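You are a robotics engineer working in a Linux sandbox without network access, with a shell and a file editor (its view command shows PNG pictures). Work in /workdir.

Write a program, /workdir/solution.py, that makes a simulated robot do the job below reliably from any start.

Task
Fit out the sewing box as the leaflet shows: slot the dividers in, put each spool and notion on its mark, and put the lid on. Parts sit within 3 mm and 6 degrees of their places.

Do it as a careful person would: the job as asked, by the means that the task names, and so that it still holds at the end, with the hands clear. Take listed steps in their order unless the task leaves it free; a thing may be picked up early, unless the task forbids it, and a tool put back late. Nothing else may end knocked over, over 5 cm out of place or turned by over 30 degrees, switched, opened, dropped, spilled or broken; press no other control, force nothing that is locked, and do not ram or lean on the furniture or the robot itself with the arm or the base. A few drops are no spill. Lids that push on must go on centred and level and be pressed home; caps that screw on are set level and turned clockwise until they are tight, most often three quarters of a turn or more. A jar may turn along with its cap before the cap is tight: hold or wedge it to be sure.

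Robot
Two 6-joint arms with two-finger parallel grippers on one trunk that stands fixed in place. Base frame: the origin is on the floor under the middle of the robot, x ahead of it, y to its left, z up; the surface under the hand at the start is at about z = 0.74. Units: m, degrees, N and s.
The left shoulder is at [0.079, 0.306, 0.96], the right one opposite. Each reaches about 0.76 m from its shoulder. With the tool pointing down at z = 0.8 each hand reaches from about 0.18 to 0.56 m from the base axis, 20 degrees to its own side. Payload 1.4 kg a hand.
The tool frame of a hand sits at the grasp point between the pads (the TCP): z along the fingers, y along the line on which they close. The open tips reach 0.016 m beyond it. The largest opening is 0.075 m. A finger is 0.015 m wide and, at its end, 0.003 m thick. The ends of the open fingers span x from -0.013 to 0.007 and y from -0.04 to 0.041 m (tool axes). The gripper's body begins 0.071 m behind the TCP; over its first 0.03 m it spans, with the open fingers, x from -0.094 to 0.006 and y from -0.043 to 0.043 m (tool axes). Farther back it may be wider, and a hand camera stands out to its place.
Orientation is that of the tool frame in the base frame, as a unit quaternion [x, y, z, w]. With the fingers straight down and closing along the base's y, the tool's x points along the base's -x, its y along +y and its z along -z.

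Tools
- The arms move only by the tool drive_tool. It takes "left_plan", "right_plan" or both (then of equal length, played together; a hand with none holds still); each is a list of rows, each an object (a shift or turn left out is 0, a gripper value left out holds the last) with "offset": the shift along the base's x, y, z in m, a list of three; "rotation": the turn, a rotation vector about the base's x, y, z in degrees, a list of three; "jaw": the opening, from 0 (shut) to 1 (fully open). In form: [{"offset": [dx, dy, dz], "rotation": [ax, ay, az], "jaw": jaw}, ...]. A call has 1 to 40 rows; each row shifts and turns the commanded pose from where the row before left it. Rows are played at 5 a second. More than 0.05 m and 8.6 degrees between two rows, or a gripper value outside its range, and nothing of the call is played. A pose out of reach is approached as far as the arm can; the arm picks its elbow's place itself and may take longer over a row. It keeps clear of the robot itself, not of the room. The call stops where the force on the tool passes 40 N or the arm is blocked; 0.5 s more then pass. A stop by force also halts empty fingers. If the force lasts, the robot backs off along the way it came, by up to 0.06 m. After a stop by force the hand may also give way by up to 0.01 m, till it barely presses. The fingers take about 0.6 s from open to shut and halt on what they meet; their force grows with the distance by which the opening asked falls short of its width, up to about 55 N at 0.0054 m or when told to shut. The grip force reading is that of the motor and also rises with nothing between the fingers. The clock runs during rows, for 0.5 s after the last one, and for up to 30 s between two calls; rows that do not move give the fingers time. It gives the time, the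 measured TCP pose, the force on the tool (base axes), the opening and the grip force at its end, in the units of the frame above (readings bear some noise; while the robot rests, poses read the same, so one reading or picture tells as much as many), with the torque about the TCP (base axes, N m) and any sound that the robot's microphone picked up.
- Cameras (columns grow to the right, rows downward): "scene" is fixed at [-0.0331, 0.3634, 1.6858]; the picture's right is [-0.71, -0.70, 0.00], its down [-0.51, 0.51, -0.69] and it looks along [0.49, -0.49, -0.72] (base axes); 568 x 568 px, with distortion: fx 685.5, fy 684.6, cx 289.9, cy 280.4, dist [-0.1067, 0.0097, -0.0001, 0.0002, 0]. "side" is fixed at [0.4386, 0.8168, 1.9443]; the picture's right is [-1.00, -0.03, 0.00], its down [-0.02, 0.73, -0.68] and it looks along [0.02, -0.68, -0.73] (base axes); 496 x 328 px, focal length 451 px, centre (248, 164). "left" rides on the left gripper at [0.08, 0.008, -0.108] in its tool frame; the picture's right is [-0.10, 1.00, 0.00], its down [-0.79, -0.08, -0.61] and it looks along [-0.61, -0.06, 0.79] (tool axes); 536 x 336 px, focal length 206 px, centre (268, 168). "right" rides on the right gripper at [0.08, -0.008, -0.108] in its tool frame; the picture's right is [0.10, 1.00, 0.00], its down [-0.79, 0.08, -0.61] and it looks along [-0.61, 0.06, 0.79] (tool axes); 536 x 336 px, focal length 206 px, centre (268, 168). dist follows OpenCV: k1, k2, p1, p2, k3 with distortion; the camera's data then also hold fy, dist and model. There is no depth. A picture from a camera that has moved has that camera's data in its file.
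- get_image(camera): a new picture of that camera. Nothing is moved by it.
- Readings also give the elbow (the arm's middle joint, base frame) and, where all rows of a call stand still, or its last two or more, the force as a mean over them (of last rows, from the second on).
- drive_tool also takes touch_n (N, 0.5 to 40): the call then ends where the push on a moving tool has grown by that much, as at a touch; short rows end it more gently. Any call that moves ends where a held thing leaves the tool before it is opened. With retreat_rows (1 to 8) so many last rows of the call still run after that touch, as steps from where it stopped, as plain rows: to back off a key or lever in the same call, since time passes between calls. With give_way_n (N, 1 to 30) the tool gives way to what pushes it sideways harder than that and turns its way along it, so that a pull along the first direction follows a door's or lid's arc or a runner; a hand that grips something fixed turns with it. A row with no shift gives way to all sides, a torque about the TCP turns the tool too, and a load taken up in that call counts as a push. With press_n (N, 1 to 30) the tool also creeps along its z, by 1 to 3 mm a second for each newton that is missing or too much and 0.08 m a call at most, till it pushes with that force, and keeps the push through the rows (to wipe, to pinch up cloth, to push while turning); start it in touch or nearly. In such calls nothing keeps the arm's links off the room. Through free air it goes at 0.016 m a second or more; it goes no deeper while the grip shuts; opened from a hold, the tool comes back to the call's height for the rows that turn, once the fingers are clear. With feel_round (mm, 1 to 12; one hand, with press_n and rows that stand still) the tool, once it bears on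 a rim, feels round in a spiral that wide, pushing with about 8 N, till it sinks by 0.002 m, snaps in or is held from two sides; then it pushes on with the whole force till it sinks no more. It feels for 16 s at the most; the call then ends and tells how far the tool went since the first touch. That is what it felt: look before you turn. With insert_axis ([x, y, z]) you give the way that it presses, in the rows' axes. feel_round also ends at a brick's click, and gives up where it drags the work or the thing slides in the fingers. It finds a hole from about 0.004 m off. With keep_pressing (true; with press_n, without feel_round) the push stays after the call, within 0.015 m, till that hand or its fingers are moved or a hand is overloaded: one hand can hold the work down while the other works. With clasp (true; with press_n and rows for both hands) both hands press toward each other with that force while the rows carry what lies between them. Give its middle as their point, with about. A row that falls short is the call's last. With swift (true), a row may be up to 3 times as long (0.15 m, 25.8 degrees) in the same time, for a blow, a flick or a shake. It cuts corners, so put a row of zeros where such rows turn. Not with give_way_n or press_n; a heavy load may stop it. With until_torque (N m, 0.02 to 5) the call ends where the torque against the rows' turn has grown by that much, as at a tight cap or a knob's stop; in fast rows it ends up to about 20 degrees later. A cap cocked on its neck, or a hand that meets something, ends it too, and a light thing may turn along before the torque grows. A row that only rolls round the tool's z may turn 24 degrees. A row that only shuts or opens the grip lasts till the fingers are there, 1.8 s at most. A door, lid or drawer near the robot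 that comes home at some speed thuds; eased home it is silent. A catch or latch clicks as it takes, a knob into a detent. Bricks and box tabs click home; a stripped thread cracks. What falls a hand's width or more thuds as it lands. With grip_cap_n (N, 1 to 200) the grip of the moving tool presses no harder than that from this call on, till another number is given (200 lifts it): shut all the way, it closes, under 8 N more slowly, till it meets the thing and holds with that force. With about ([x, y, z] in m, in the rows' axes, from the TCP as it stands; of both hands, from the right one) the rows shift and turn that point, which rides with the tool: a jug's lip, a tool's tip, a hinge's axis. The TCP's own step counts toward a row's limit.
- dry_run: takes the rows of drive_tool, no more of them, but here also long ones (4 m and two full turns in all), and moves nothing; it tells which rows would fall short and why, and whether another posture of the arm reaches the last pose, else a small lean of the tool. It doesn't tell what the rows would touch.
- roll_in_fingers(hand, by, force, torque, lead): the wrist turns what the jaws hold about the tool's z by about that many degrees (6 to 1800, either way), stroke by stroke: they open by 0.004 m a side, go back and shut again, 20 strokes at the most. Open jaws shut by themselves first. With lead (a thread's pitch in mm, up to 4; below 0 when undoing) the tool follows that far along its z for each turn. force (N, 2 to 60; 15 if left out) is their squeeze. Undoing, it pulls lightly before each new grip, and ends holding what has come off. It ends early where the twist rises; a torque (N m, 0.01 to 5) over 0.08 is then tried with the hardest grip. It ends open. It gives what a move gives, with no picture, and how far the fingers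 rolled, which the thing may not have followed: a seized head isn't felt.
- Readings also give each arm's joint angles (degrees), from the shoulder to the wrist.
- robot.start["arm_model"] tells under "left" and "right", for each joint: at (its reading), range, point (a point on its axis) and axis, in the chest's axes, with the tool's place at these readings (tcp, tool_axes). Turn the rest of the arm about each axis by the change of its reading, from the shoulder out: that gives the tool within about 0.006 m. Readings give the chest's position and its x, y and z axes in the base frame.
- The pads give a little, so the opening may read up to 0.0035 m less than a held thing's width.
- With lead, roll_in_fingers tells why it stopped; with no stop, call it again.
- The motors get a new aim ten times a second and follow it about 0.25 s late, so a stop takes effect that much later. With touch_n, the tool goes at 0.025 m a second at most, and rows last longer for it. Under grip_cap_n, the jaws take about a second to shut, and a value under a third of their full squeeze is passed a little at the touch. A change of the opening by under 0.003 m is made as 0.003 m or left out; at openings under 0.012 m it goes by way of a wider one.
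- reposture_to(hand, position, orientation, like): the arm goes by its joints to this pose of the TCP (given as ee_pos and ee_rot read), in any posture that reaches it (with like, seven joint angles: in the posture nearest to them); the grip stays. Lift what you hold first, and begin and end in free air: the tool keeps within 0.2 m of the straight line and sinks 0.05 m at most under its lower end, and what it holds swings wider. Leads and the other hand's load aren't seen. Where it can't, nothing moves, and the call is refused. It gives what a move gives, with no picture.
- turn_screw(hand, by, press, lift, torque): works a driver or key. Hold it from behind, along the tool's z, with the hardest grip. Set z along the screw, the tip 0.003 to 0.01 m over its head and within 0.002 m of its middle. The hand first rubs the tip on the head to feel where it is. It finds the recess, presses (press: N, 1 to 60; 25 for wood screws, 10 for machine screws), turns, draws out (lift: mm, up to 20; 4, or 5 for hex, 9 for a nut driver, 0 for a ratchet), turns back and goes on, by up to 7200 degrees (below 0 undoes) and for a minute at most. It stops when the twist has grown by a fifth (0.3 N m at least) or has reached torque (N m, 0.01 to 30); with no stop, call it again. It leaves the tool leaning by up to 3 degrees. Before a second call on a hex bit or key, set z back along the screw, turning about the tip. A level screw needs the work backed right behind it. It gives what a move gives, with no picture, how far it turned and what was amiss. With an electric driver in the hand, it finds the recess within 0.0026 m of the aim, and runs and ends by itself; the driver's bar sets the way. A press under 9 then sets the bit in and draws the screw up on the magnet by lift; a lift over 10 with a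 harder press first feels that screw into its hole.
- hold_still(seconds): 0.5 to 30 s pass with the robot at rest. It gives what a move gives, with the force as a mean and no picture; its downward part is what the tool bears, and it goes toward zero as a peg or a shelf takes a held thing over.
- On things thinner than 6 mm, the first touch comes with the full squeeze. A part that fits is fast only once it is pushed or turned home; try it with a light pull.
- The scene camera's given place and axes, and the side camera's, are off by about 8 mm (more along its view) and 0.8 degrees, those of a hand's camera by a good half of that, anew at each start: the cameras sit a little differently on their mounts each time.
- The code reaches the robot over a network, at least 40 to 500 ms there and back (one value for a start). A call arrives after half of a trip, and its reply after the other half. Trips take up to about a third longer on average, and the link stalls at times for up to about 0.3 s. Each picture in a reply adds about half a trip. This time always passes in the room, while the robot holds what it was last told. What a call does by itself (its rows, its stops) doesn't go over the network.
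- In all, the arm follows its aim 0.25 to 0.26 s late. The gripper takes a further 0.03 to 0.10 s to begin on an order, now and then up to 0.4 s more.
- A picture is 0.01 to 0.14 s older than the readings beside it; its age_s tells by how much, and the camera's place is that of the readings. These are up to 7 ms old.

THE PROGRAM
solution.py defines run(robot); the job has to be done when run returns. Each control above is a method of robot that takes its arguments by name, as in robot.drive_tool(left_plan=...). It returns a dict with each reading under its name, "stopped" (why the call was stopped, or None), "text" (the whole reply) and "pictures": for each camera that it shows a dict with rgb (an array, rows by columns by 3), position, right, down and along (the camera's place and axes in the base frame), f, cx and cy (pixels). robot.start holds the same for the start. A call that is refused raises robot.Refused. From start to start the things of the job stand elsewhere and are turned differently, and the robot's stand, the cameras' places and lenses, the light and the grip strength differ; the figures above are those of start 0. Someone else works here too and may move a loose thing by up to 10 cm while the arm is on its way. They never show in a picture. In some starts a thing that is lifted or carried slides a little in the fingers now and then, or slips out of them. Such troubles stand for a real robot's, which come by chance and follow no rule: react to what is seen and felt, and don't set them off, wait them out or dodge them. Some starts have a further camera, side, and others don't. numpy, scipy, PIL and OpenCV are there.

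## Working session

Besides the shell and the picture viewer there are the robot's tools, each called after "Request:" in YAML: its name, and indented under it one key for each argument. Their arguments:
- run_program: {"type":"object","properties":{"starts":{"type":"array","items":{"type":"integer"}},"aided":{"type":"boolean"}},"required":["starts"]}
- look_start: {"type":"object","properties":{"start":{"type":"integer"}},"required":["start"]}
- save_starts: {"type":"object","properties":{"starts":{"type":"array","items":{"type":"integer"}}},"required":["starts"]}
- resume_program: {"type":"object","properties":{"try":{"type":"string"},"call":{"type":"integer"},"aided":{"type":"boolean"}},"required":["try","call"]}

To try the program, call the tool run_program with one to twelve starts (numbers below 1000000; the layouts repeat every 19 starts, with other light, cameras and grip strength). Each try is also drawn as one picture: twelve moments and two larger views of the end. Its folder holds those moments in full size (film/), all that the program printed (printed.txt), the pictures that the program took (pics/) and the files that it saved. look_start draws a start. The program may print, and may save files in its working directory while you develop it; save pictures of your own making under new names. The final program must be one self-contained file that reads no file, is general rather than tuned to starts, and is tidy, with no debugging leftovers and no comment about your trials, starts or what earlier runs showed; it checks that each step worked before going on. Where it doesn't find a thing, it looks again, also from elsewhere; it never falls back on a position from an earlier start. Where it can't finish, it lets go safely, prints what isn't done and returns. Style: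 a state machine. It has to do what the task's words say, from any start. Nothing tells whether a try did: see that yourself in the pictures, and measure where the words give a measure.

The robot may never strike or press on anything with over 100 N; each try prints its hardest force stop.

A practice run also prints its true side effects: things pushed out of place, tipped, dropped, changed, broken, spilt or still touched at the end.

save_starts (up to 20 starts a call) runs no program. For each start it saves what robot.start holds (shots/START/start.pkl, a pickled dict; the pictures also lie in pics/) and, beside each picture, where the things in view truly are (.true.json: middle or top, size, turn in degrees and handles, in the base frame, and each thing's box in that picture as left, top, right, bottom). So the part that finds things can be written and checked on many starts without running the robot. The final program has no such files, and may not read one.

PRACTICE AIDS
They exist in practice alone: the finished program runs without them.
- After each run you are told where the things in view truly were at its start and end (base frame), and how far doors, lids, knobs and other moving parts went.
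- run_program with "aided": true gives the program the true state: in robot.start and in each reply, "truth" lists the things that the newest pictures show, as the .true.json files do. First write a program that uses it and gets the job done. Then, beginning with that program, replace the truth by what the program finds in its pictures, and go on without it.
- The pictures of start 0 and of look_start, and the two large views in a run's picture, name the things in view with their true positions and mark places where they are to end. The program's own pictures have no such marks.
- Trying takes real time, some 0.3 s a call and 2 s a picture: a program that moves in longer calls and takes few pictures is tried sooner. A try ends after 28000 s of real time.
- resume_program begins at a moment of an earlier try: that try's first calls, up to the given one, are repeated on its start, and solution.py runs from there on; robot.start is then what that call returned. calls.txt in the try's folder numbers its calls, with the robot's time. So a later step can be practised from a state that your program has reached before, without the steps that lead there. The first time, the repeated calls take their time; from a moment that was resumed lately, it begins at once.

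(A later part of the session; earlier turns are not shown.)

```bash
cd /workdir; cat src/s1a_paint.py src/s1_solid.py src/s3_model.py
```

```text
# ------------------------------------------------------------------ paints

# A tone is log brightness, log red/green and log blue/green.  Each paint has
# its tone facing up, its tone facing sideways, and the deviations of both.
PALETTE = {
    'table': ((4.95, 0.09, -0.22), (4.40, 0.09, -0.25), (0.28, 0.04, 0.05)),
    'board': ((4.46, -0.33, -0.16), (4.00, -0.30, -0.20), (0.28, 0.05, 0.05)),
    'black': ((4.10, -0.02, -0.02), (3.80, -0.01, -0.04), (0.45, 0.07, 0.08)),
    'walnut': ((4.33, 0.20, -0.27), (3.88, 0.19, -0.32), (0.28, 0.08, 0.08)),
    'liner': ((5.15, -0.01, -0.05), (4.70, 0.00, -0.10), (0.25, 0.04, 0.04)),
    'beech': ((4.93, 0.10, -0.23), (4.35, 0.08, -0.26), (0.28, 0.06, 0.06)),
    'patch': ((4.81, -0.16, -0.02), (4.40, -0.16, -0.06), (0.35, 0.30, 0.10)),
    'hole': ((3.81, 0.17, -0.35), (3.60, 0.17, -0.35), (0.40, 0.08, 0.12)),
    'teal': ((4.65, -0.58, -0.03), (4.31, -0.46, -0.12), (0.27, 0.10, 0.06)),
    'blue': ((4.30, -0.30, 0.50), (4.03, -0.17, 0.31), (0.25, 0.11, 0.12)),
    'pink': ((4.88, 0.37, 0.15), (4.46, 0.33, 0.06), (0.27, 0.07, 0.07)),
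    'yellow': ((4.68, 0.15, -0.92), (4.27, 0.20, -0.86), (0.25, 0.06, 0.15)),
    'purple': ((4.60, 0.22, 0.50), (4.04, 0.21, 0.36), (0.30, 0.10, 0.15)),
    'white': ((5.15, 0.00, -0.04), (4.75, 0.00, -0.13), (0.25, 0.06, 0.07)),
    'brass': ((4.37, 0.20, -0.92), (3.80, 0.03, -1.05), (0.35, 0.18, 0.20)),
    'red': ((4.29, 1.14, 0.08), (3.82, 1.15, 0.00), (0.25, 0.20, 0.10)),
    'green': ((4.51, -0.44, -0.48), (3.94, -0.43, -0.55), (0.28, 0.14, 0.11)),
    'steel': ((4.80, -0.03, -0.02), (4.50, 0.02, -0.18), (0.35, 0.14, 0.08)),
    'tape': ((4.60, 0.13, -1.06), (4.23, 0.13, -1.11), (0.22, 0.06, 0.14)),
}
PAINTS = list(PALETTE)
TONE_UP, TONE_SIDE, TONE_SPREAD = np.array(list(PALETTE.values())).transpose(1, 0, 2)
LOG_TO_TONE = np.array([[1 / 3, 1, 0], [1 / 3, -1, -1], [1 / 3, 0, 1]])
TONE_TO_LOG = np.linalg.inv(LOG_TO_TONE)


def tone(rgb):
    return np.log(rgb + 10.0) @ LOG_TO_TONE


def shade(paint, normal):
    """The tone to expect of a painted surface."""
    return TONE_SIDE[paint] + (TONE_UP - TONE_SIDE)[paint] * np.maximum(normal[..., 2:], -0.3)


def oddness(tones, expected, paint):
    """Squared distance of tones from the expected ones, in deviations."""
    return (((tones - expected) / TONE_SPREAD[paint]) ** 2).sum(-1)


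def likelihood(tones, expected, paint):
    """Log likelihood of tones, with a floor for what no model explains."""
    usual = -3.5 * np.log1p(oddness(tones, expected, paint) / 5) - np.log(TONE_SPREAD[paint]).sum(-1)
    return np.maximum(usual, 0.5)


# ------------------------------------------------------------------ solids

class Solid:
    """A shape made of convex hulls and of cone sections along its z axis.

    A hull is (corners, paint); a cone is (x, y, z0, z1, r0, r1, paint).
    """

    def __init__(self, hulls=(), cones=(), step=4.0):
        self.step = step
        self.paints = np.array([PAINTS.index(part[-1]) for part in [*hulls, *cones]])
        self.cones = np.array([cone[:6] for cone in cones], float).reshape(-1, 6)
        faces, lines = [], []
        for corners, _ in hulls:
            planes, edges = self._faces_and_edges(np.array(corners, float))
            faces.append(planes)
            lines += [self._line(a, b, step) for a, b in edges]
        most = max(map(len, faces), default=1)
        padded = [planes[np.arange(most) % len(planes)] for planes in faces]
        self.planes = np.array(padded).reshape(-1, most, 4).transpose(1, 0, 2)
        for x, y, z0, z1, r0, r1 in self.cones:
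            for z, r in ((z0, r0), (z1, r1)):
                a = np.linspace(0, 2 * np.pi, max(8, int(9 * r / step + 0.37)), endpoint=False)
                lines.append(np.c_[x + r * np.cos(a), y + r * np.sin(a), z + 0 * a,
                                   -np.sin(a), np.cos(a), 0 * a])
        self.edges = np.vstack(lines)
        self.points = self.edges[:, :3]
        self.low, self.high = self.points.min(0), self.points.max(0)
        self.middle = (self.low + self.high) / 2
        self.radius = np.linalg.norm(self.points - self.middle, axis=1).max() + 3

    @staticmethod
    def _faces_and_edges(corners):
        planes = []
        for plane in ConvexHull(corners).equations:
            if all(plane[:3] @ other[:3] < 1 - 1e-6 for other in planes):
                planes.append(plane)
        planes = np.array(planes)
        on = abs(corners @ planes[:, :3].T + planes[:, 3]) < 1e-3
        pairs = itertools.combinations(range(len(corners)), 2)
        return planes, [(corners[i], corners[j]) for i, j in pairs if (on[i] & on[j]).sum() > 1]

    @staticmethod
    def _line(a, b, step):
        count = int(np.linalg.norm(b - a) / step + 0.6137)
        shares = (np.arange(count) + 0.5) / max(count, 1)
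        return np.c_[a + np.outer(shares, b - a), np.tile(unit(b - a), (count, 1))]

    def outline(self, eye):
        """Points and directions of all edges, with the cones' contours from there."""
        lines = [self.edges]
        for x, y, z0, z1, r0, r1 in self.cones[self.cones[:, 3] - self.cones[:, 2] > 1]:
            radius = r0 + (r1 - r0) * (eye[2] - z0) / (z1 - z0)
            half = np.arccos(np.clip(radius / (np.hypot(eye[0] - x, eye[1] - y) + 1e-9), -1, 1))
            for a in np.arctan2(eye[1] - y, eye[0] - x) + np.array([-half, half]):
                out = np.array([np.cos(a), np.sin(a), 0])
                lines.append(self._line(r0 * out + (x, y, z0), r1 * out + (x, y, z1),
                                        self.step / 1.5))
        lines = np.vstack(lines)
        return lines[:, :3], lines[:, 3:]

    def cast(self, eye, rays):
        """Depth, paint and normal where each ray first meets the shape."""
        count = self.planes.shape[1]
        x, y, z0, z1, r0, r1 = self.cones.T[:, :, None]
        dx, dy, dz = rays.T
        with np.errstate(all='ignore'):
            facing = self.planes[..., :3].astype(np.float32) @ rays.T.astype(np.float32)
            gap = (self.planes[..., :3] @ eye + self.planes[..., 3]).astype(np.float32)
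            cross = -gap[..., None] / facing
            enter = np.where(facing < 0, cross, -np.inf)
            first = enter.max(0)
            through = (first > 0) & (first <= np.where(facing < 0, np.inf, cross).min(0))
            slope = (r1 - r0) / (z1 - z0)
            ox, oy, radius = eye[0] - x, eye[1] - y, r0 + slope * (eye[2] - z0)
            a = dx * dx + dy * dy - (slope * dz) ** 2
            b = ox * dx + oy * dy - radius * slope * dz
            side = (-b - np.sqrt(b * b - a * (ox * ox + oy * oy - radius * radius))) / a
            height = eye[2] + side * dz
            side = np.where((side > 0) & (height >= z0) & (height <= z1), side, np.inf)
            cap = (np.where(dz < 0, z1, z0) - eye[2]) / dz
            inside = (ox + cap * dx) ** 2 + (oy + cap * dy) ** 2 <= np.where(dz < 0, r1, r0) ** 2
            cap = np.where((cap > 0) & inside, cap, np.inf)
        depths = np.vstack([np.where(through, first, np.inf), np.minimum(side, cap)])
        part, depth = depths.argmin(0), depths.min(0)
        normal = np.zeros_like(rays)
        k = np.flatnonzero(np.isfinite(depth) & (part < count))
        normal[k] = self.planes[enter[:, part[k], k].argmax(0), part[k], :3]
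        k = np.flatnonzero(np.isfinite(depth) & (part >= count))
        j = part[k] - count
        outward = unit(eye[:2] + rays[k, :2] * depth[k, None] - self.cones[j, :2])
        normal[k] = np.where((cap[j, k] <= side[j, k])[:, None], -np.sign(dz[k, None]) * UP,
                             unit(np.c_[outward, -slope[j]]))
        return depth, self.paints[part], normal

    def distance(self, points):
        """A lower bound of each point's distance from the shape; negative inside."""
        hulls = (self.planes[..., :3] @ points.T + self.planes[..., 3:]).max(0)
        x, y, z0, z1, r0, r1 = self.cones.T[:, :, None]
        px, py, pz = points.T
        radius = r0 + (r1 - r0) * np.clip((pz - z0) / (z1 - z0), 0, 1)
        cones = np.maximum(np.hypot(px - x, py - y) - radius, np.maximum(z0 - pz, pz - z1))
        return np.vstack([hulls, cones]).min(0)


def gap_between(a, pose_a, b, pose_b, most=25.0):
    """Clearance between two placed solids, counted up to `most`."""
    if np.linalg.norm(carry(pose_a, a.middle) - carry(pose_b, b.middle)) > a.radius + b.radius + most:
        return most
    relative = inverse(pose_a) @ pose_b
    for solid, points in ((a, carry(relative, b.points)), (b, carry(inverse(relative), a.points))):
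        points = points[((points > solid.low - most) & (points < solid.high + most)).all(1)]
        if len(points):
            most = min(most, max(solid.distance(points).min(), 0.0))
    return most


def block(xs, ys, zs, paint):
    return list(itertools.product(xs, ys, zs)), paint


def turned(profile, x=0.0, y=0.0):
    """Cone sections from rows of (z0, z1, r0, r1, paint)."""
    return [(x, y, *row) for row in profile]


# ----------------------------------------------------- what the robot believes

class Belief:
    """The joint covariance of the errors of everything that is estimated."""

    def __init__(self):
        self.cov = np.zeros((0, 0))
        self.members = []

    def enrol(self, member, cov):
        self.members.append(member)
        self.cov = block_diag(self.cov, cov)
        return slice(len(self.cov) - len(cov), len(self.cov))

    def reset(self, slot, cov):
        self.cov[slot, :] = self.cov[:, slot] = 0
        self.cov[slot, slot] = cov

    def loosen(self, slot, cov):
        self.cov[slot, slot] += cov

    def correct(self, step):
        for member in self.members:
            member.correct(step[member.slot])

    def snapshot(self):
        return self.cov.copy(), [dict(vars(member)) for member in self.members]

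    def restore(self, snapshot):
        self.cov = snapshot[0].copy()
        for member, state in zip(self.members, snapshot[1]):
            vars(member).update(state)


class Arm:
    """An arm's readings, its last command and its calibration.

    The true joint angles are the read ones plus offsets, plus sag under
    gravity, plus a play that changes as the joints move.  The shoulder's
    place and lean and the links' lengths have small errors, too.
    """

    PLAY = np.array([0.14, 0.06, 0.06, 0.1, 0.12, 0.12]) * DEG
    # Offsets (6), sag (4), play (6), shoulder's place (3) and lean (2), lengths (3).
    USUAL = np.r_[np.zeros(6), np.array([0.6, -0.1, 0.35, 2.1]) * DEG, np.zeros(6),
                  -1, 0, -1.8, 0, -0.9 * DEG, -1.4, -0.85, -0.85]
    DOUBT = np.r_[np.array([0.7, 0.3, 0.3, 3.8, 1.8, 3, 0.15, 0.15, 0.15, 0.4]) * DEG, PLAY,
                  2, 2, 2.5, 0.2 * DEG, 0.4 * DEG, 2, 2, 2]

    def __init__(self, name, belief, start):
        self.name, self.belief = name, belief
        self.side = 1 if name == 'left' else -1
        self.shoulder = np.array([60.0, 300.0 * self.side, 960.0])
        self.errors = self.USUAL
        picture = start['pictures'][name]
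        axes = np.array([picture['right'], picture['down'], picture['along']]).T
        axes = Rotation.from_matrix(self.pose_read(start)[:3, :3].T @ axes).as_matrix()
        self.mount = frame((80, 8 * self.side, -108), axes)
        # The offsets turn the tool but leave its place right in the middle of its range.
        middle = tool_pose((450, 290 * self.side, 940), 0)
        _, points, axes = chain(self.shoulder, solve_joints(self.shoulder, middle))
        root = np.diag(self.DOUBT)
        root[16:19, :6] = 0.9 * np.cross(axes, points - middle[:3, 3]).T * self.DOUBT[:6]
        self.slot = belief.enrol(self, block_diag(root @ root.T, spread((3.3, 3.3, 6.5), 0.35)))
        self.play = slice(self.slot.start + 10, self.slot.start + 16)
        self.mount_slot = slice(self.slot.stop - 6, self.slot.stop)
        self.home = tool_pose((280, 380 * self.side, 950), 0, 8 * DEG)
        self.held = None
        self.aim = self.pose_read(start)
        self.joints = solve_joints(self.shoulder, self.aim)
        self.read(start)

    def pose_read(self, reply):
        return frame(1000 * np.array(reply[self.name + '_ee_pos']),
                     Rotation.from_quat(reply[self.name + '_ee_rot']).as_matrix())

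    def read(self, reply):
        """Take over new readings; the play is forgotten as far as the joints moved."""
        joints = solve_joints(self.shoulder, self.pose_read(reply))
        joints = self.joints if joints is None else joints
        moved = abs(joints - self.joints)
        keep = np.exp(-moved.max() / (20 * DEG) - np.minimum(moved / (2 * DEG), 0.25))
        cov = self.belief.cov
        cov[self.play, :] *= keep[:, None]
        cov[:, self.play] *= keep
        self.belief.loosen(self.play, np.diag((1 - keep ** 2) * self.PLAY ** 2))
        self.errors = self.errors * np.r_[np.ones(10), keep, np.ones(8)]
        self.joints = joints
        self.width = 1000 * reply[self.name + '_grip_width']
        self.force = np.array(reply[self.name + '_force'])

    def correct(self, step):
        self.errors = self.errors + step[:-6]
        self.mount = self.mount @ nudge(step[-6:])

    def bending(self, joints):
        """Matrices that turn the errors into joint angles and into a twist of the arm."""
        tool, points, axes = chain(self.shoulder, joints)
        weight = carry(tool, np.array([-40.0, 0.0, -130.0])) - points
        levers = (axes[:, 1] * weight[:, 0] - axes[:, 0] * weight[:, 1])[1:5] / (400, 250, 100, 100)
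        angles = np.hstack([np.eye(6), np.eye(6)[:, 1:5] * levers, np.eye(6), np.zeros((6, 8))])
        twist = np.zeros((6, 24))
        twist[:5, 16:21] = np.eye(5)
        x, y, z = self.shoulder
        twist[:3, 19:21] = (0, -z), (z, 0), (-y, x)
        twist[:3, 21:] = unit(points[2:5] - points[1:4]).T
        return angles, twist

    def pose(self, joints=None):
        """The true pose of the tool."""
        joints = self.joints if joints is None else joints
        angles, twist = self.bending(joints)
        return nudge(twist @ self.errors) @ chain(self.shoulder, joints + angles @ self.errors)[0]

    def tool_twists(self, joints):
        """Base-frame twists of the tool per error in the belief."""
        angles, twist = self.bending(joints)
        _, points, axes = chain(self.shoulder, joints + angles @ self.errors)
        out = np.zeros((6, len(self.belief.cov)))
        out[:, self.slot][:, :-6] = np.c_[np.cross(points, axes), axes].T @ angles + twist
        return out

    def joints_for(self, pose, rounds=3):
        """The readings at which the tool truly has this pose, or None."""
        angles, twist = self.bending(self.joints)
        for left in range(rounds, 0, -1):
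            true = solve_joints(self.shoulder, inverse(nudge(twist @ self.errors)) @ pose)
            if true is None:
                return None
            joints = true - angles @ self.errors
            if left > 1:
                angles, twist = self.bending(joints)
        return joints

    def strain(self, pose):
        """How awkward a pose is: 0 for an easy one, infinite beyond the joints' limits."""
        joints = self.joints_for(pose, 2) if pose[1, 3] * self.side > -200 else None
        if joints is None:
            return np.inf
        slack = min((joints - JOINT_LOW).min(), (JOINT_HIGH - joints).min())
        if slack < 2 * DEG:
            return np.inf
        return 1.5 * max(0, 1 - slack / (20 * DEG)) ** 2 + 0.12 * joints[4:] @ joints[4:]

    def gripper(self, tool, width):
        """The placed solids of the hand."""
        jaws = [(solids[side], tool @ frame((0, side * width / 2, 0)))
                for solids in (FINGERS, KNUCKLES) for side in (-1, 1)]
        return jaws + [(HAND, tool), (CAMERA, tool @ self.mount)]


class Thing:
    """A rigid thing; its pose is in the base frame, or in that of what holds it."""

    def __init__(self, name, solid, belief, paints='', rests=()):
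        self.name, self.solid, self.belief = name, solid, belief
        self.paints, self.rests = paints, rests
        self.local = None
        self.holder = None
        self.slot = belief.enrol(self, spread(1, 1))

    def correct(self, step):
        if self.local is not None:
            self.local = self.local @ nudge(step)

    def pose(self):
        return self.local if self.holder is None else self.holder.pose() @ self.local

    def centre(self):
        return carry(self.pose(), self.solid.middle)

    def doubt(self, shift, turn):
        """A covariance from deviations along the axes of the base or of the holder."""
        axes = block_diag(self.local[:3, :3], self.local[:3, :3])
        return axes.T @ spread(shift, turn) @ axes

    def put(self, pose, shift, turn, holder=None):
        self.holder = holder
        self.local = pose if holder is None else inverse(holder.pose()) @ pose
        self.belief.reset(self.slot, self.doubt(shift, turn))

    def loosen(self, shift, turn):
        self.belief.loosen(self.slot, self.doubt(shift, turn))
```

```bash
cd /workdir; cat src/s4_vision.py src/s5_robot.py
```

```text
# ------------------------------------------------------------------ seeing

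class View:
    """One picture from a hand camera, with the arms' readings beside it."""

    def __init__(self, picture, arm, arms):
        self.arm = arm
        self.postures = {a: (a.joints, a.width) for a in arms}
        self.rgb = picture['rgb'].astype(np.float32)
        self.linear = (self.rgb / 255) ** 2.2
        self.focal = picture['f']
        self.centre = np.array([picture['cx'], picture['cy']]) - 0.5
        self.size = np.array(self.rgb.shape[1::-1])
        self.wobble = np.zeros(6)
        self.cast = None
        self.stage([])

    def stage(self, things):
        """Place the camera, the hands and the things as they are now believed to be."""
        tools = {arm: arm.pose(joints) for arm, (joints, _) in self.postures.items()}

        def pose_of(thing):
            if thing is None or thing in tools:
                return tools.get(thing, np.eye(4))
            return pose_of(thing.holder) @ thing.local

        self.pose = tools[self.arm] @ self.arm.mount @ nudge(self.wobble)
        self.placed = {thing: (thing.solid, pose_of(thing)) for thing in things}
        self.backdrop = None
        for arm, (_, width) in self.postures.items():
            parts = arm.gripper(tools[arm], width)
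            for k, part in enumerate(parts[:-1] if arm is self.arm else parts):
                self.placed[arm, k] = part

    def project(self, points):
        local = carry(inverse(self.pose), points)
        return local[:, :2] / np.maximum(local[:, 2:], 1.0) * self.focal + self.centre

    def within(self, pixels, margin=3):
        return ((pixels > margin) & (pixels < self.size - 1 - margin)).all(1)

    def rays(self, pixels):
        return unit(np.c_[(pixels - self.centre) / self.focal, np.ones(len(pixels))]) \
            @ self.pose[:3, :3].T

    def on_level(self, pixels, height):
        rays, eye = self.rays(pixels), self.pose[:3, 3]
        return eye + rays * (height - eye[2]) / np.minimum(rays[:, 2:], -1e-3)

    def trace(self, rays, placed=None):
        """Depth, paint and normal of what the models put along each ray."""
        eye = self.pose[:3, 3]
        depth = np.minimum((TABLE - eye[2]) / np.minimum(rays[:, 2], -1e-6), 3000.0)
        paint = np.zeros(len(rays), int)
        normal = np.tile(UP, (len(rays), 1))
        for solid, pose in self.placed.values() if placed is None else placed:
            middle = carry(pose, solid.middle) - eye
            k = np.flatnonzero(middle @ middle - np.maximum(rays @ middle, 0) ** 2
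                               < solid.radius ** 2)
            if len(k):
                d, p, n = solid.cast(carry(inverse(pose), eye), rays[k] @ pose[:3, :3])
                nearer = d < depth[k]
                k = k[nearer]
                depth[k], paint[k], normal[k] = d[nearer], p[nearer], n[nearer] @ pose[:3, :3].T
        return depth, paint, normal

    def grid(self, step):
        return np.mgrid[step // 2:self.size[0]:step, step // 2:self.size[1]:step].reshape(2, -1).T

    def balance(self):
        """Estimate the picture's exposure and colour cast from the large surfaces."""
        pixels = self.grid(12)
        rays = self.rays(pixels)
        depth, paint, normal = self.trace(rays)
        x, y, _ = (self.pose[:3, 3] + rays * depth[:, None]).T
        known = np.isin(paint, [PAINTS.index(p) for p in ('table', 'board', 'liner', 'patch')])
        known &= (normal[:, 2] > 0.9) & (x > 190) & (x < 700) & (y > -650) & (y < 380)
        casts = (tone(self.rgb[pixels[:, 1], pixels[:, 0]]) - TONE_UP[paint])[known]
        casts = casts[np.hypot(casts[:, 1], casts[:, 2]) < 0.35]
        self.cast = np.median(casts, 0) if len(casts) > 15 else np.zeros(3)

    def gain(self, points, expected, paint, margin):
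        """How much better than the staged models surfaces at these points explain the picture.

        Gives the log likelihood ratios, and which points are in view and no
        more than `margin` behind what is staged.
        """
        if self.backdrop is None:
            pixels = self.grid(2)
            depth, behind, normal = self.trace(self.rays(pixels))
            tones = tone(cv2.blur(self.rgb, (3, 3))[pixels[:, 1], pixels[:, 0]]) - self.cast
            self.backdrop = depth, tones, likelihood(tones, shade(behind, normal), behind)
        depth, tones, known = self.backdrop
        pixels = self.project(points.reshape(-1, 3))
        seen = self.within(pixels, 0).reshape(points.shape[:-1])
        index = np.where(seen, (((pixels / 2).astype(int)) @ (self.size[1] // 2, 1)).reshape(seen.shape), 0)
        seen &= np.linalg.norm(points - self.pose[:3, 3], axis=-1) < depth[index] + margin
        return seen * (likelihood(tones[index], expected, paint) - known[index]), seen

    def template(self, solid, pose, count):
        """Evenly spread points on what would show of a solid, with their tones and paints."""
        eye, middle = self.pose[:3, 3], carry(pose, solid.middle)
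        plane = np.linalg.svd([middle - eye])[2][1:]
        grid = np.mgrid[-count:count + 1, -count:count + 1].reshape(2, -1).T
        rays = unit(middle - eye + grid @ plane * 1.1 * solid.radius / count)
        depth, paint, normal = solid.cast(carry(inverse(pose), eye), rays @ pose[:3, :3])
        k = np.isfinite(depth)
        return eye + rays[k] * depth[k, None], shade(paint[k], normal[k] @ pose[:3, :3].T), paint[k]

    def edges(self, key):
        """Those points on a placed solid's edges that should show as clean steps."""
        solid, pose = self.placed[key]
        eye = self.pose[:3, 3]
        local, along = solid.outline(carry(inverse(pose), eye))
        points = carry(pose, local)
        pixels = self.project(points)
        k = np.flatnonzero(self.within(pixels) & ((points - eye) @ self.pose[:3, 2] > 15))
        far = np.linalg.norm(points[k] - eye, axis=1)
        k = k[self.trace((points[k] - eye) / far[:, None])[0] > far - 1.2]
        tangent = (self.project(points[k] + 0.1 * along[k] @ pose[:3, :3].T) - pixels[k]) * 10
        across = unit(tangent)[:, ::-1] * (-1, 1)
        beside = pixels[k] + np.array([-1.8, -0.3, 0.3, 1.8])[:, None, None] * across
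        depth, paint, normal = self.trace(self.rays(beside.reshape(-1, 2)))
        tones = shade(paint, normal).reshape(4, -1, 3)
        logs = tones @ TONE_TO_LOG
        steps = np.linalg.norm(np.diff(logs, axis=0), axis=2)
        clean = (steps[1] > 0.18) & (np.maximum(steps[0], steps[2]) < 0.45 * steps[1])
        depth, paint = depth.reshape(4, -1)[1:3], paint.reshape(4, -1)[1:3]
        clean &= (paint[0] != paint[1]) | (normal.reshape(4, -1, 3)[1:3].prod(0).sum(1) < 0.6)
        own = depth < np.linalg.norm(points[k] - eye, axis=1) + 6
        own &= (paint != 0) | (paint[::-1] == 0)
        share = np.minimum(np.linalg.norm(tangent, axis=1) * solid.step / 4, 1)
        found = dict(index=k, local=local[k], pixel=pixels[k], across=across, paint=paint.T,
                     tone=tones[1:3].transpose(1, 0, 2), own=own.T, contrast=logs[2] - logs[1],
                     share=share)
        return {name: value[clean] for name, value in found.items()}

    def match(self, edges, reach):
        """Search across each edge point; gives the offsets found and their weights."""
        pitch = max(0.5, reach / 12)
        half = int(round(max(1.0, reach / 5) / pitch))
        count = int(reach / pitch) + half + 1
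        offsets = np.arange(-count, count + 1) * pitch
        across = edges['across']
        profile = 0
        for aside in np.array([-1, 0, 1]) * max(0.8, pitch):
            at = (edges['pixel'] + aside * across[:, ::-1] * (1, -1))[:, None] \
                + offsets[:, None] * across[:, None]
            profile = profile + cv2.remap(self.linear, at.astype(np.float32), None,
                                          cv2.INTER_CUBIC, borderMode=cv2.BORDER_REPLICATE) / 3
        total = np.cumsum(np.pad(np.maximum(profile, 1e-4), ((0, 0), (1, 0), (0, 0))), axis=1)
        means = (total[:, half:] - total[:, :-half]) / half
        before, after = means[:, :-half], means[:, half:]
        offsets = (offsets[half - 1:-half] + offsets[half:len(offsets) - half + 1]) / 2
        wanted = np.linalg.norm(edges['contrast'], axis=1)[:, None]
        way = (edges['contrast'] / wanted)[:, None]
        tones = [tone(255 * side ** (1 / 2.2)) for side in (before, after)]
        contrast = ((tones[1] - tones[0]) @ TONE_TO_LOG * way).sum(2)
        slope = ((after - before) * way / (means.mean(1, keepdims=True) + 0.01)).sum(2)
        odd = sum(edges['own'][:, s, None]
                  * oddness(tones[s] - self.cast, edges['tone'][:, s, None], edges['paint'][:, s, None])
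                  for s in (0, 1)) / np.maximum(edges['own'].sum(1), 1)[:, None]
        likely = 1 / (1 + (odd / (20 if reach > 10 else 50)) ** 2)
        score = np.minimum(contrast, 0.4 * wanted) * likely * np.exp(-0.5 * (offsets / reach) ** 2)
        peak = (slope[:, 1:-1] >= slope[:, :-2]) & (slope[:, 1:-1] > slope[:, 2:])
        score = np.where(peak, score[:, 1:-1], 0)
        row, best = np.arange(len(score)), score.argmax(1)
        a, b, c = (slope[row, best + k] for k in range(3))
        offset = offsets[best + 1] + pitch / 2 * (a - c) / np.minimum(a - 2 * b + c, -1e-9)
        weight = np.clip((contrast * likely)[row, best + 1] / 0.25, 0, 1) * (score[row, best] > 0.03)
        return np.where(weight > 0, offset, 0), weight


def fit(belief, views, things, keys, reaches, wobble=(0.4, 0.1)):
    """Adjust the belief until the edges of some models lie on those in the pictures.

    `keys` are things, or (arm, number) for fingers; the search across the
    edges narrows through `reaches` (pixels).  Gives per key how many edge
    points should be in view and which share of them is found in place.
    """
    size = len(belief.cov)
    prior = block_diag(np.linalg.inv(belief.cov), *[np.linalg.inv(spread(*wobble))] * len(views))
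    total = np.r_[np.zeros(size), np.concatenate([view.wobble for view in views])]
    for reach in reaches:
        matches = []
        for view in views:
            view.stage(things)
            if view.cast is None or reach > 10:
                view.balance()
            matches.append({})
            for key in keys:
                edges = view.edges(key)
                if len(edges['index']):
                    offset, edges['weight'] = view.match(edges, reach)
                    edges['found'] = edges['pixel'] + offset[:, None] * edges['across']
                    matches[-1][key] = edges
        for _ in range(3):
            info, pull = prior.copy(), prior @ total
            for number, (view, matched) in enumerate(zip(views, matches)):
                view.stage(things)
                moves = {arm: np.pad(arm.tool_twists(joints), ((0, 0), (0, 6 * len(views))))
                         for arm, (joints, _) in view.postures.items()}
                camera = moves[view.arm].copy()
                camera[:, view.arm.mount_slot] = twists(view.pose)
                camera[:, size + 6 * number:size + 6 * number + 6] = twists(view.pose)
                for key, edges in matched.items():
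                    pose = view.placed[key][1]
                    move, link = -camera, key[0] if isinstance(key, tuple) else key
                    while isinstance(link, Thing):
                        move[:, link.slot] = twists(view.placed[link][1])
                        link = link.holder
                    move += moves.get(link, 0)
                    points = carry(pose, edges['local'])
                    seen, across = carry(inverse(view.pose), points), edges['across']
                    edges['miss'] = ((view.project(points) - edges['found']) * across).sum(1)
                    slope = np.c_[across, -(across * seen[:, :2]).sum(1) / seen[:, 2]]
                    slope = (slope * view.focal / seen[:, 2:]) @ view.pose[:3, :3].T
                    slope = np.c_[slope, np.cross(points, slope)]
                    weight = edges['weight'] * edges['share'] / (0.3 + 0.25 * reach) ** 2 \
                        / (1 + (edges['miss'] / (0.3 + 0.3 * reach)) ** 2) ** 2
                    info += move.T @ (slope.T * weight @ slope) @ move
                    pull += move.T @ (slope.T @ (weight * edges['miss']))
            step = -np.linalg.solve(info, pull)
            total += step
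            belief.correct(step)
            for view, shake in zip(views, total[size:].reshape(-1, 6)):
                view.wobble = shake.copy()
    cov = np.linalg.inv(info)[:size, :size]
    belief.cov = (cov + cov.T) / 2
    quality = {}
    for key in keys:
        sets = [matched[key] for matched in matches if key in matched]
        count = sum(edges['share'].sum() for edges in sets)
        good = sum(edges['share'] @ ((edges['weight'] > 0) & (abs(edges['miss']) < 0.8))
                   for edges in sets)
        quality[key] = (count, good / max(count, 1e-9))
    for view, matched in zip(views, matches):
        view.stage(things)
        view.matched = matched
    return quality


# ------------------------------------------------------------------ moving

ROW_SHIFT, ROW_TURN = 35.0, 8.0 * DEG
FULL_OPEN = 75.0
CLEAR_HEIGHT = TABLE + 75


def eased(pose_at, speed=ROW_SHIFT):
    """Poses along a path over [0, 1], in the fewest rows that start and end gently."""
    for count in itertools.count(1):
        poses = [pose_at((1 - np.cos(np.pi * k / count)) / 2) for k in range(count + 1)]
        if all(np.linalg.norm(b[:3, 3] - a[:3, 3]) < speed
               and np.trace(a[:3, :3].T @ b[:3, :3]) > 1 + 2 * np.cos(ROW_TURN)
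               for a, b in zip(poses, poses[1:])):
            return poses[1:]


def lifted(tool, load=None):
    """The pose straight above, at which the hand and a load (points) clear everything."""
    points = HAND_CORNERS if load is None else np.vstack([HAND_CORNERS, load])
    return raised(tool, max(0, CLEAR_HEIGHT - carry(tool, points)[:, 2].min()))


class Rig:
    """The robot: its two arms, their cameras and the plain ways to move them."""

    def __init__(self, robot, belief):
        self.robot = robot
        self.arms = [Arm(name, belief, robot.start) for name in ('left', 'right')]
        self.left, self.right = self.arms

    def other(self, arm):
        return self.left if arm is self.right else self.right

    def picture(self, arm):
        reply = self.robot.get_image(camera=arm.name)
        return View(reply['pictures'][arm.name], arm, self.arms)

    def play(self, paths, widths=None, rest=4, **options):
        """Drive arms through commanded poses and let them rest; false if stopped."""
        length = max(map(len, paths.values())) + rest
        for first in range(0, length, 40):
            plans = {}
            for arm, path in paths.items():
                rows = plans[arm.name + '_plan'] = []
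                for k in range(first, min(first + 40, length)):
                    pose = path[k] if k < len(path) else arm.aim
                    rows.append({
                        'offset': ((pose[:3, 3] - arm.aim[:3, 3]) / 1000).tolist(),
                        'rotation': (rotvec(pose[:3, :3] @ arm.aim[:3, :3].T) / DEG).tolist()})
                    arm.aim = pose
                if widths and arm in widths:
                    rows[0]['jaw'] = float(np.clip(widths[arm] / FULL_OPEN, 0, 1))
            self.reply = self.robot.drive_tool(**plans, **options)
            for arm in self.arms:
                arm.read(self.reply)
            if self.reply['stopped'] or 'out of reach' in self.reply['text']:
                for arm in paths:
                    arm.aim = arm.pose_read(self.reply)
                return False
        return True

    def travel(self, goals, widths=None, speed=ROW_SHIFT):
        """Take arms up, over everything and down to true poses."""
        paths = {arm: self.route(arm, pose, speed) for arm, pose in goals.items()}
        return None not in paths.values() and self.play(paths, widths)

    @staticmethod
    def route(arm, pose, speed):
        load = None if arm.held is None else carry(arm.held.local, arm.held.solid.points)
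        here = arm.pose()
        ends = [arm.joints_for(p) for p in (lifted(here, load), lifted(pose, load), pose)]
        if any(joints is None for joints in ends[1:]):
            return None
        first, last, goal = ends
        first = arm.joints if first is None else first

        def over(share):
            joints = first + share * (last - first)
            true = arm.pose(joints)
            return raised(chain(arm.shoulder, joints)[0], lifted(true, load)[2, 3] - true[2, 3])

        goal = chain(arm.shoulder, goal)[0]
        return (eased(lambda s: between(arm.aim, over(0), s), speed / 1.5) + eased(over, speed)
                + eased(lambda s: between(over(1), goal, s), speed / 1.5))

    def steer(self, arm, pose, speed=12.0):
        """Move straight to a true pose nearby, keeping the lead that the command has."""
        joints = arm.joints_for(pose)
        if joints is None:
            return False
        now, goal = (chain(arm.shoulder, q)[0] for q in (arm.joints, joints))
        start = arm.aim
        end = frame(start[:3, 3] + goal[:3, 3] - now[:3, 3],
                    goal[:3, :3] @ now[:3, :3].T @ start[:3, :3])
        return self.play({arm: eased(lambda s: between(start, end, s), speed)}, rest=3)

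    def relax(self, arm):
        """Stop pressing: bring the command back to where the tool is."""
        start, end = arm.aim, chain(arm.shoulder, arm.joints)[0]
        return self.play({arm: eased(lambda s: between(start, end, s), 12)}, rest=1)

    def jaws(self, arm, width, force=200):
        return self.play({arm: []}, {arm: width}, rest=4 if width else 6, grip_cap_n=force)

    def go_home(self, arm):
        if np.linalg.norm(arm.pose()[:3, 3] - arm.home[:3, 3]) > 40:
            self.travel({arm: arm.home})
```

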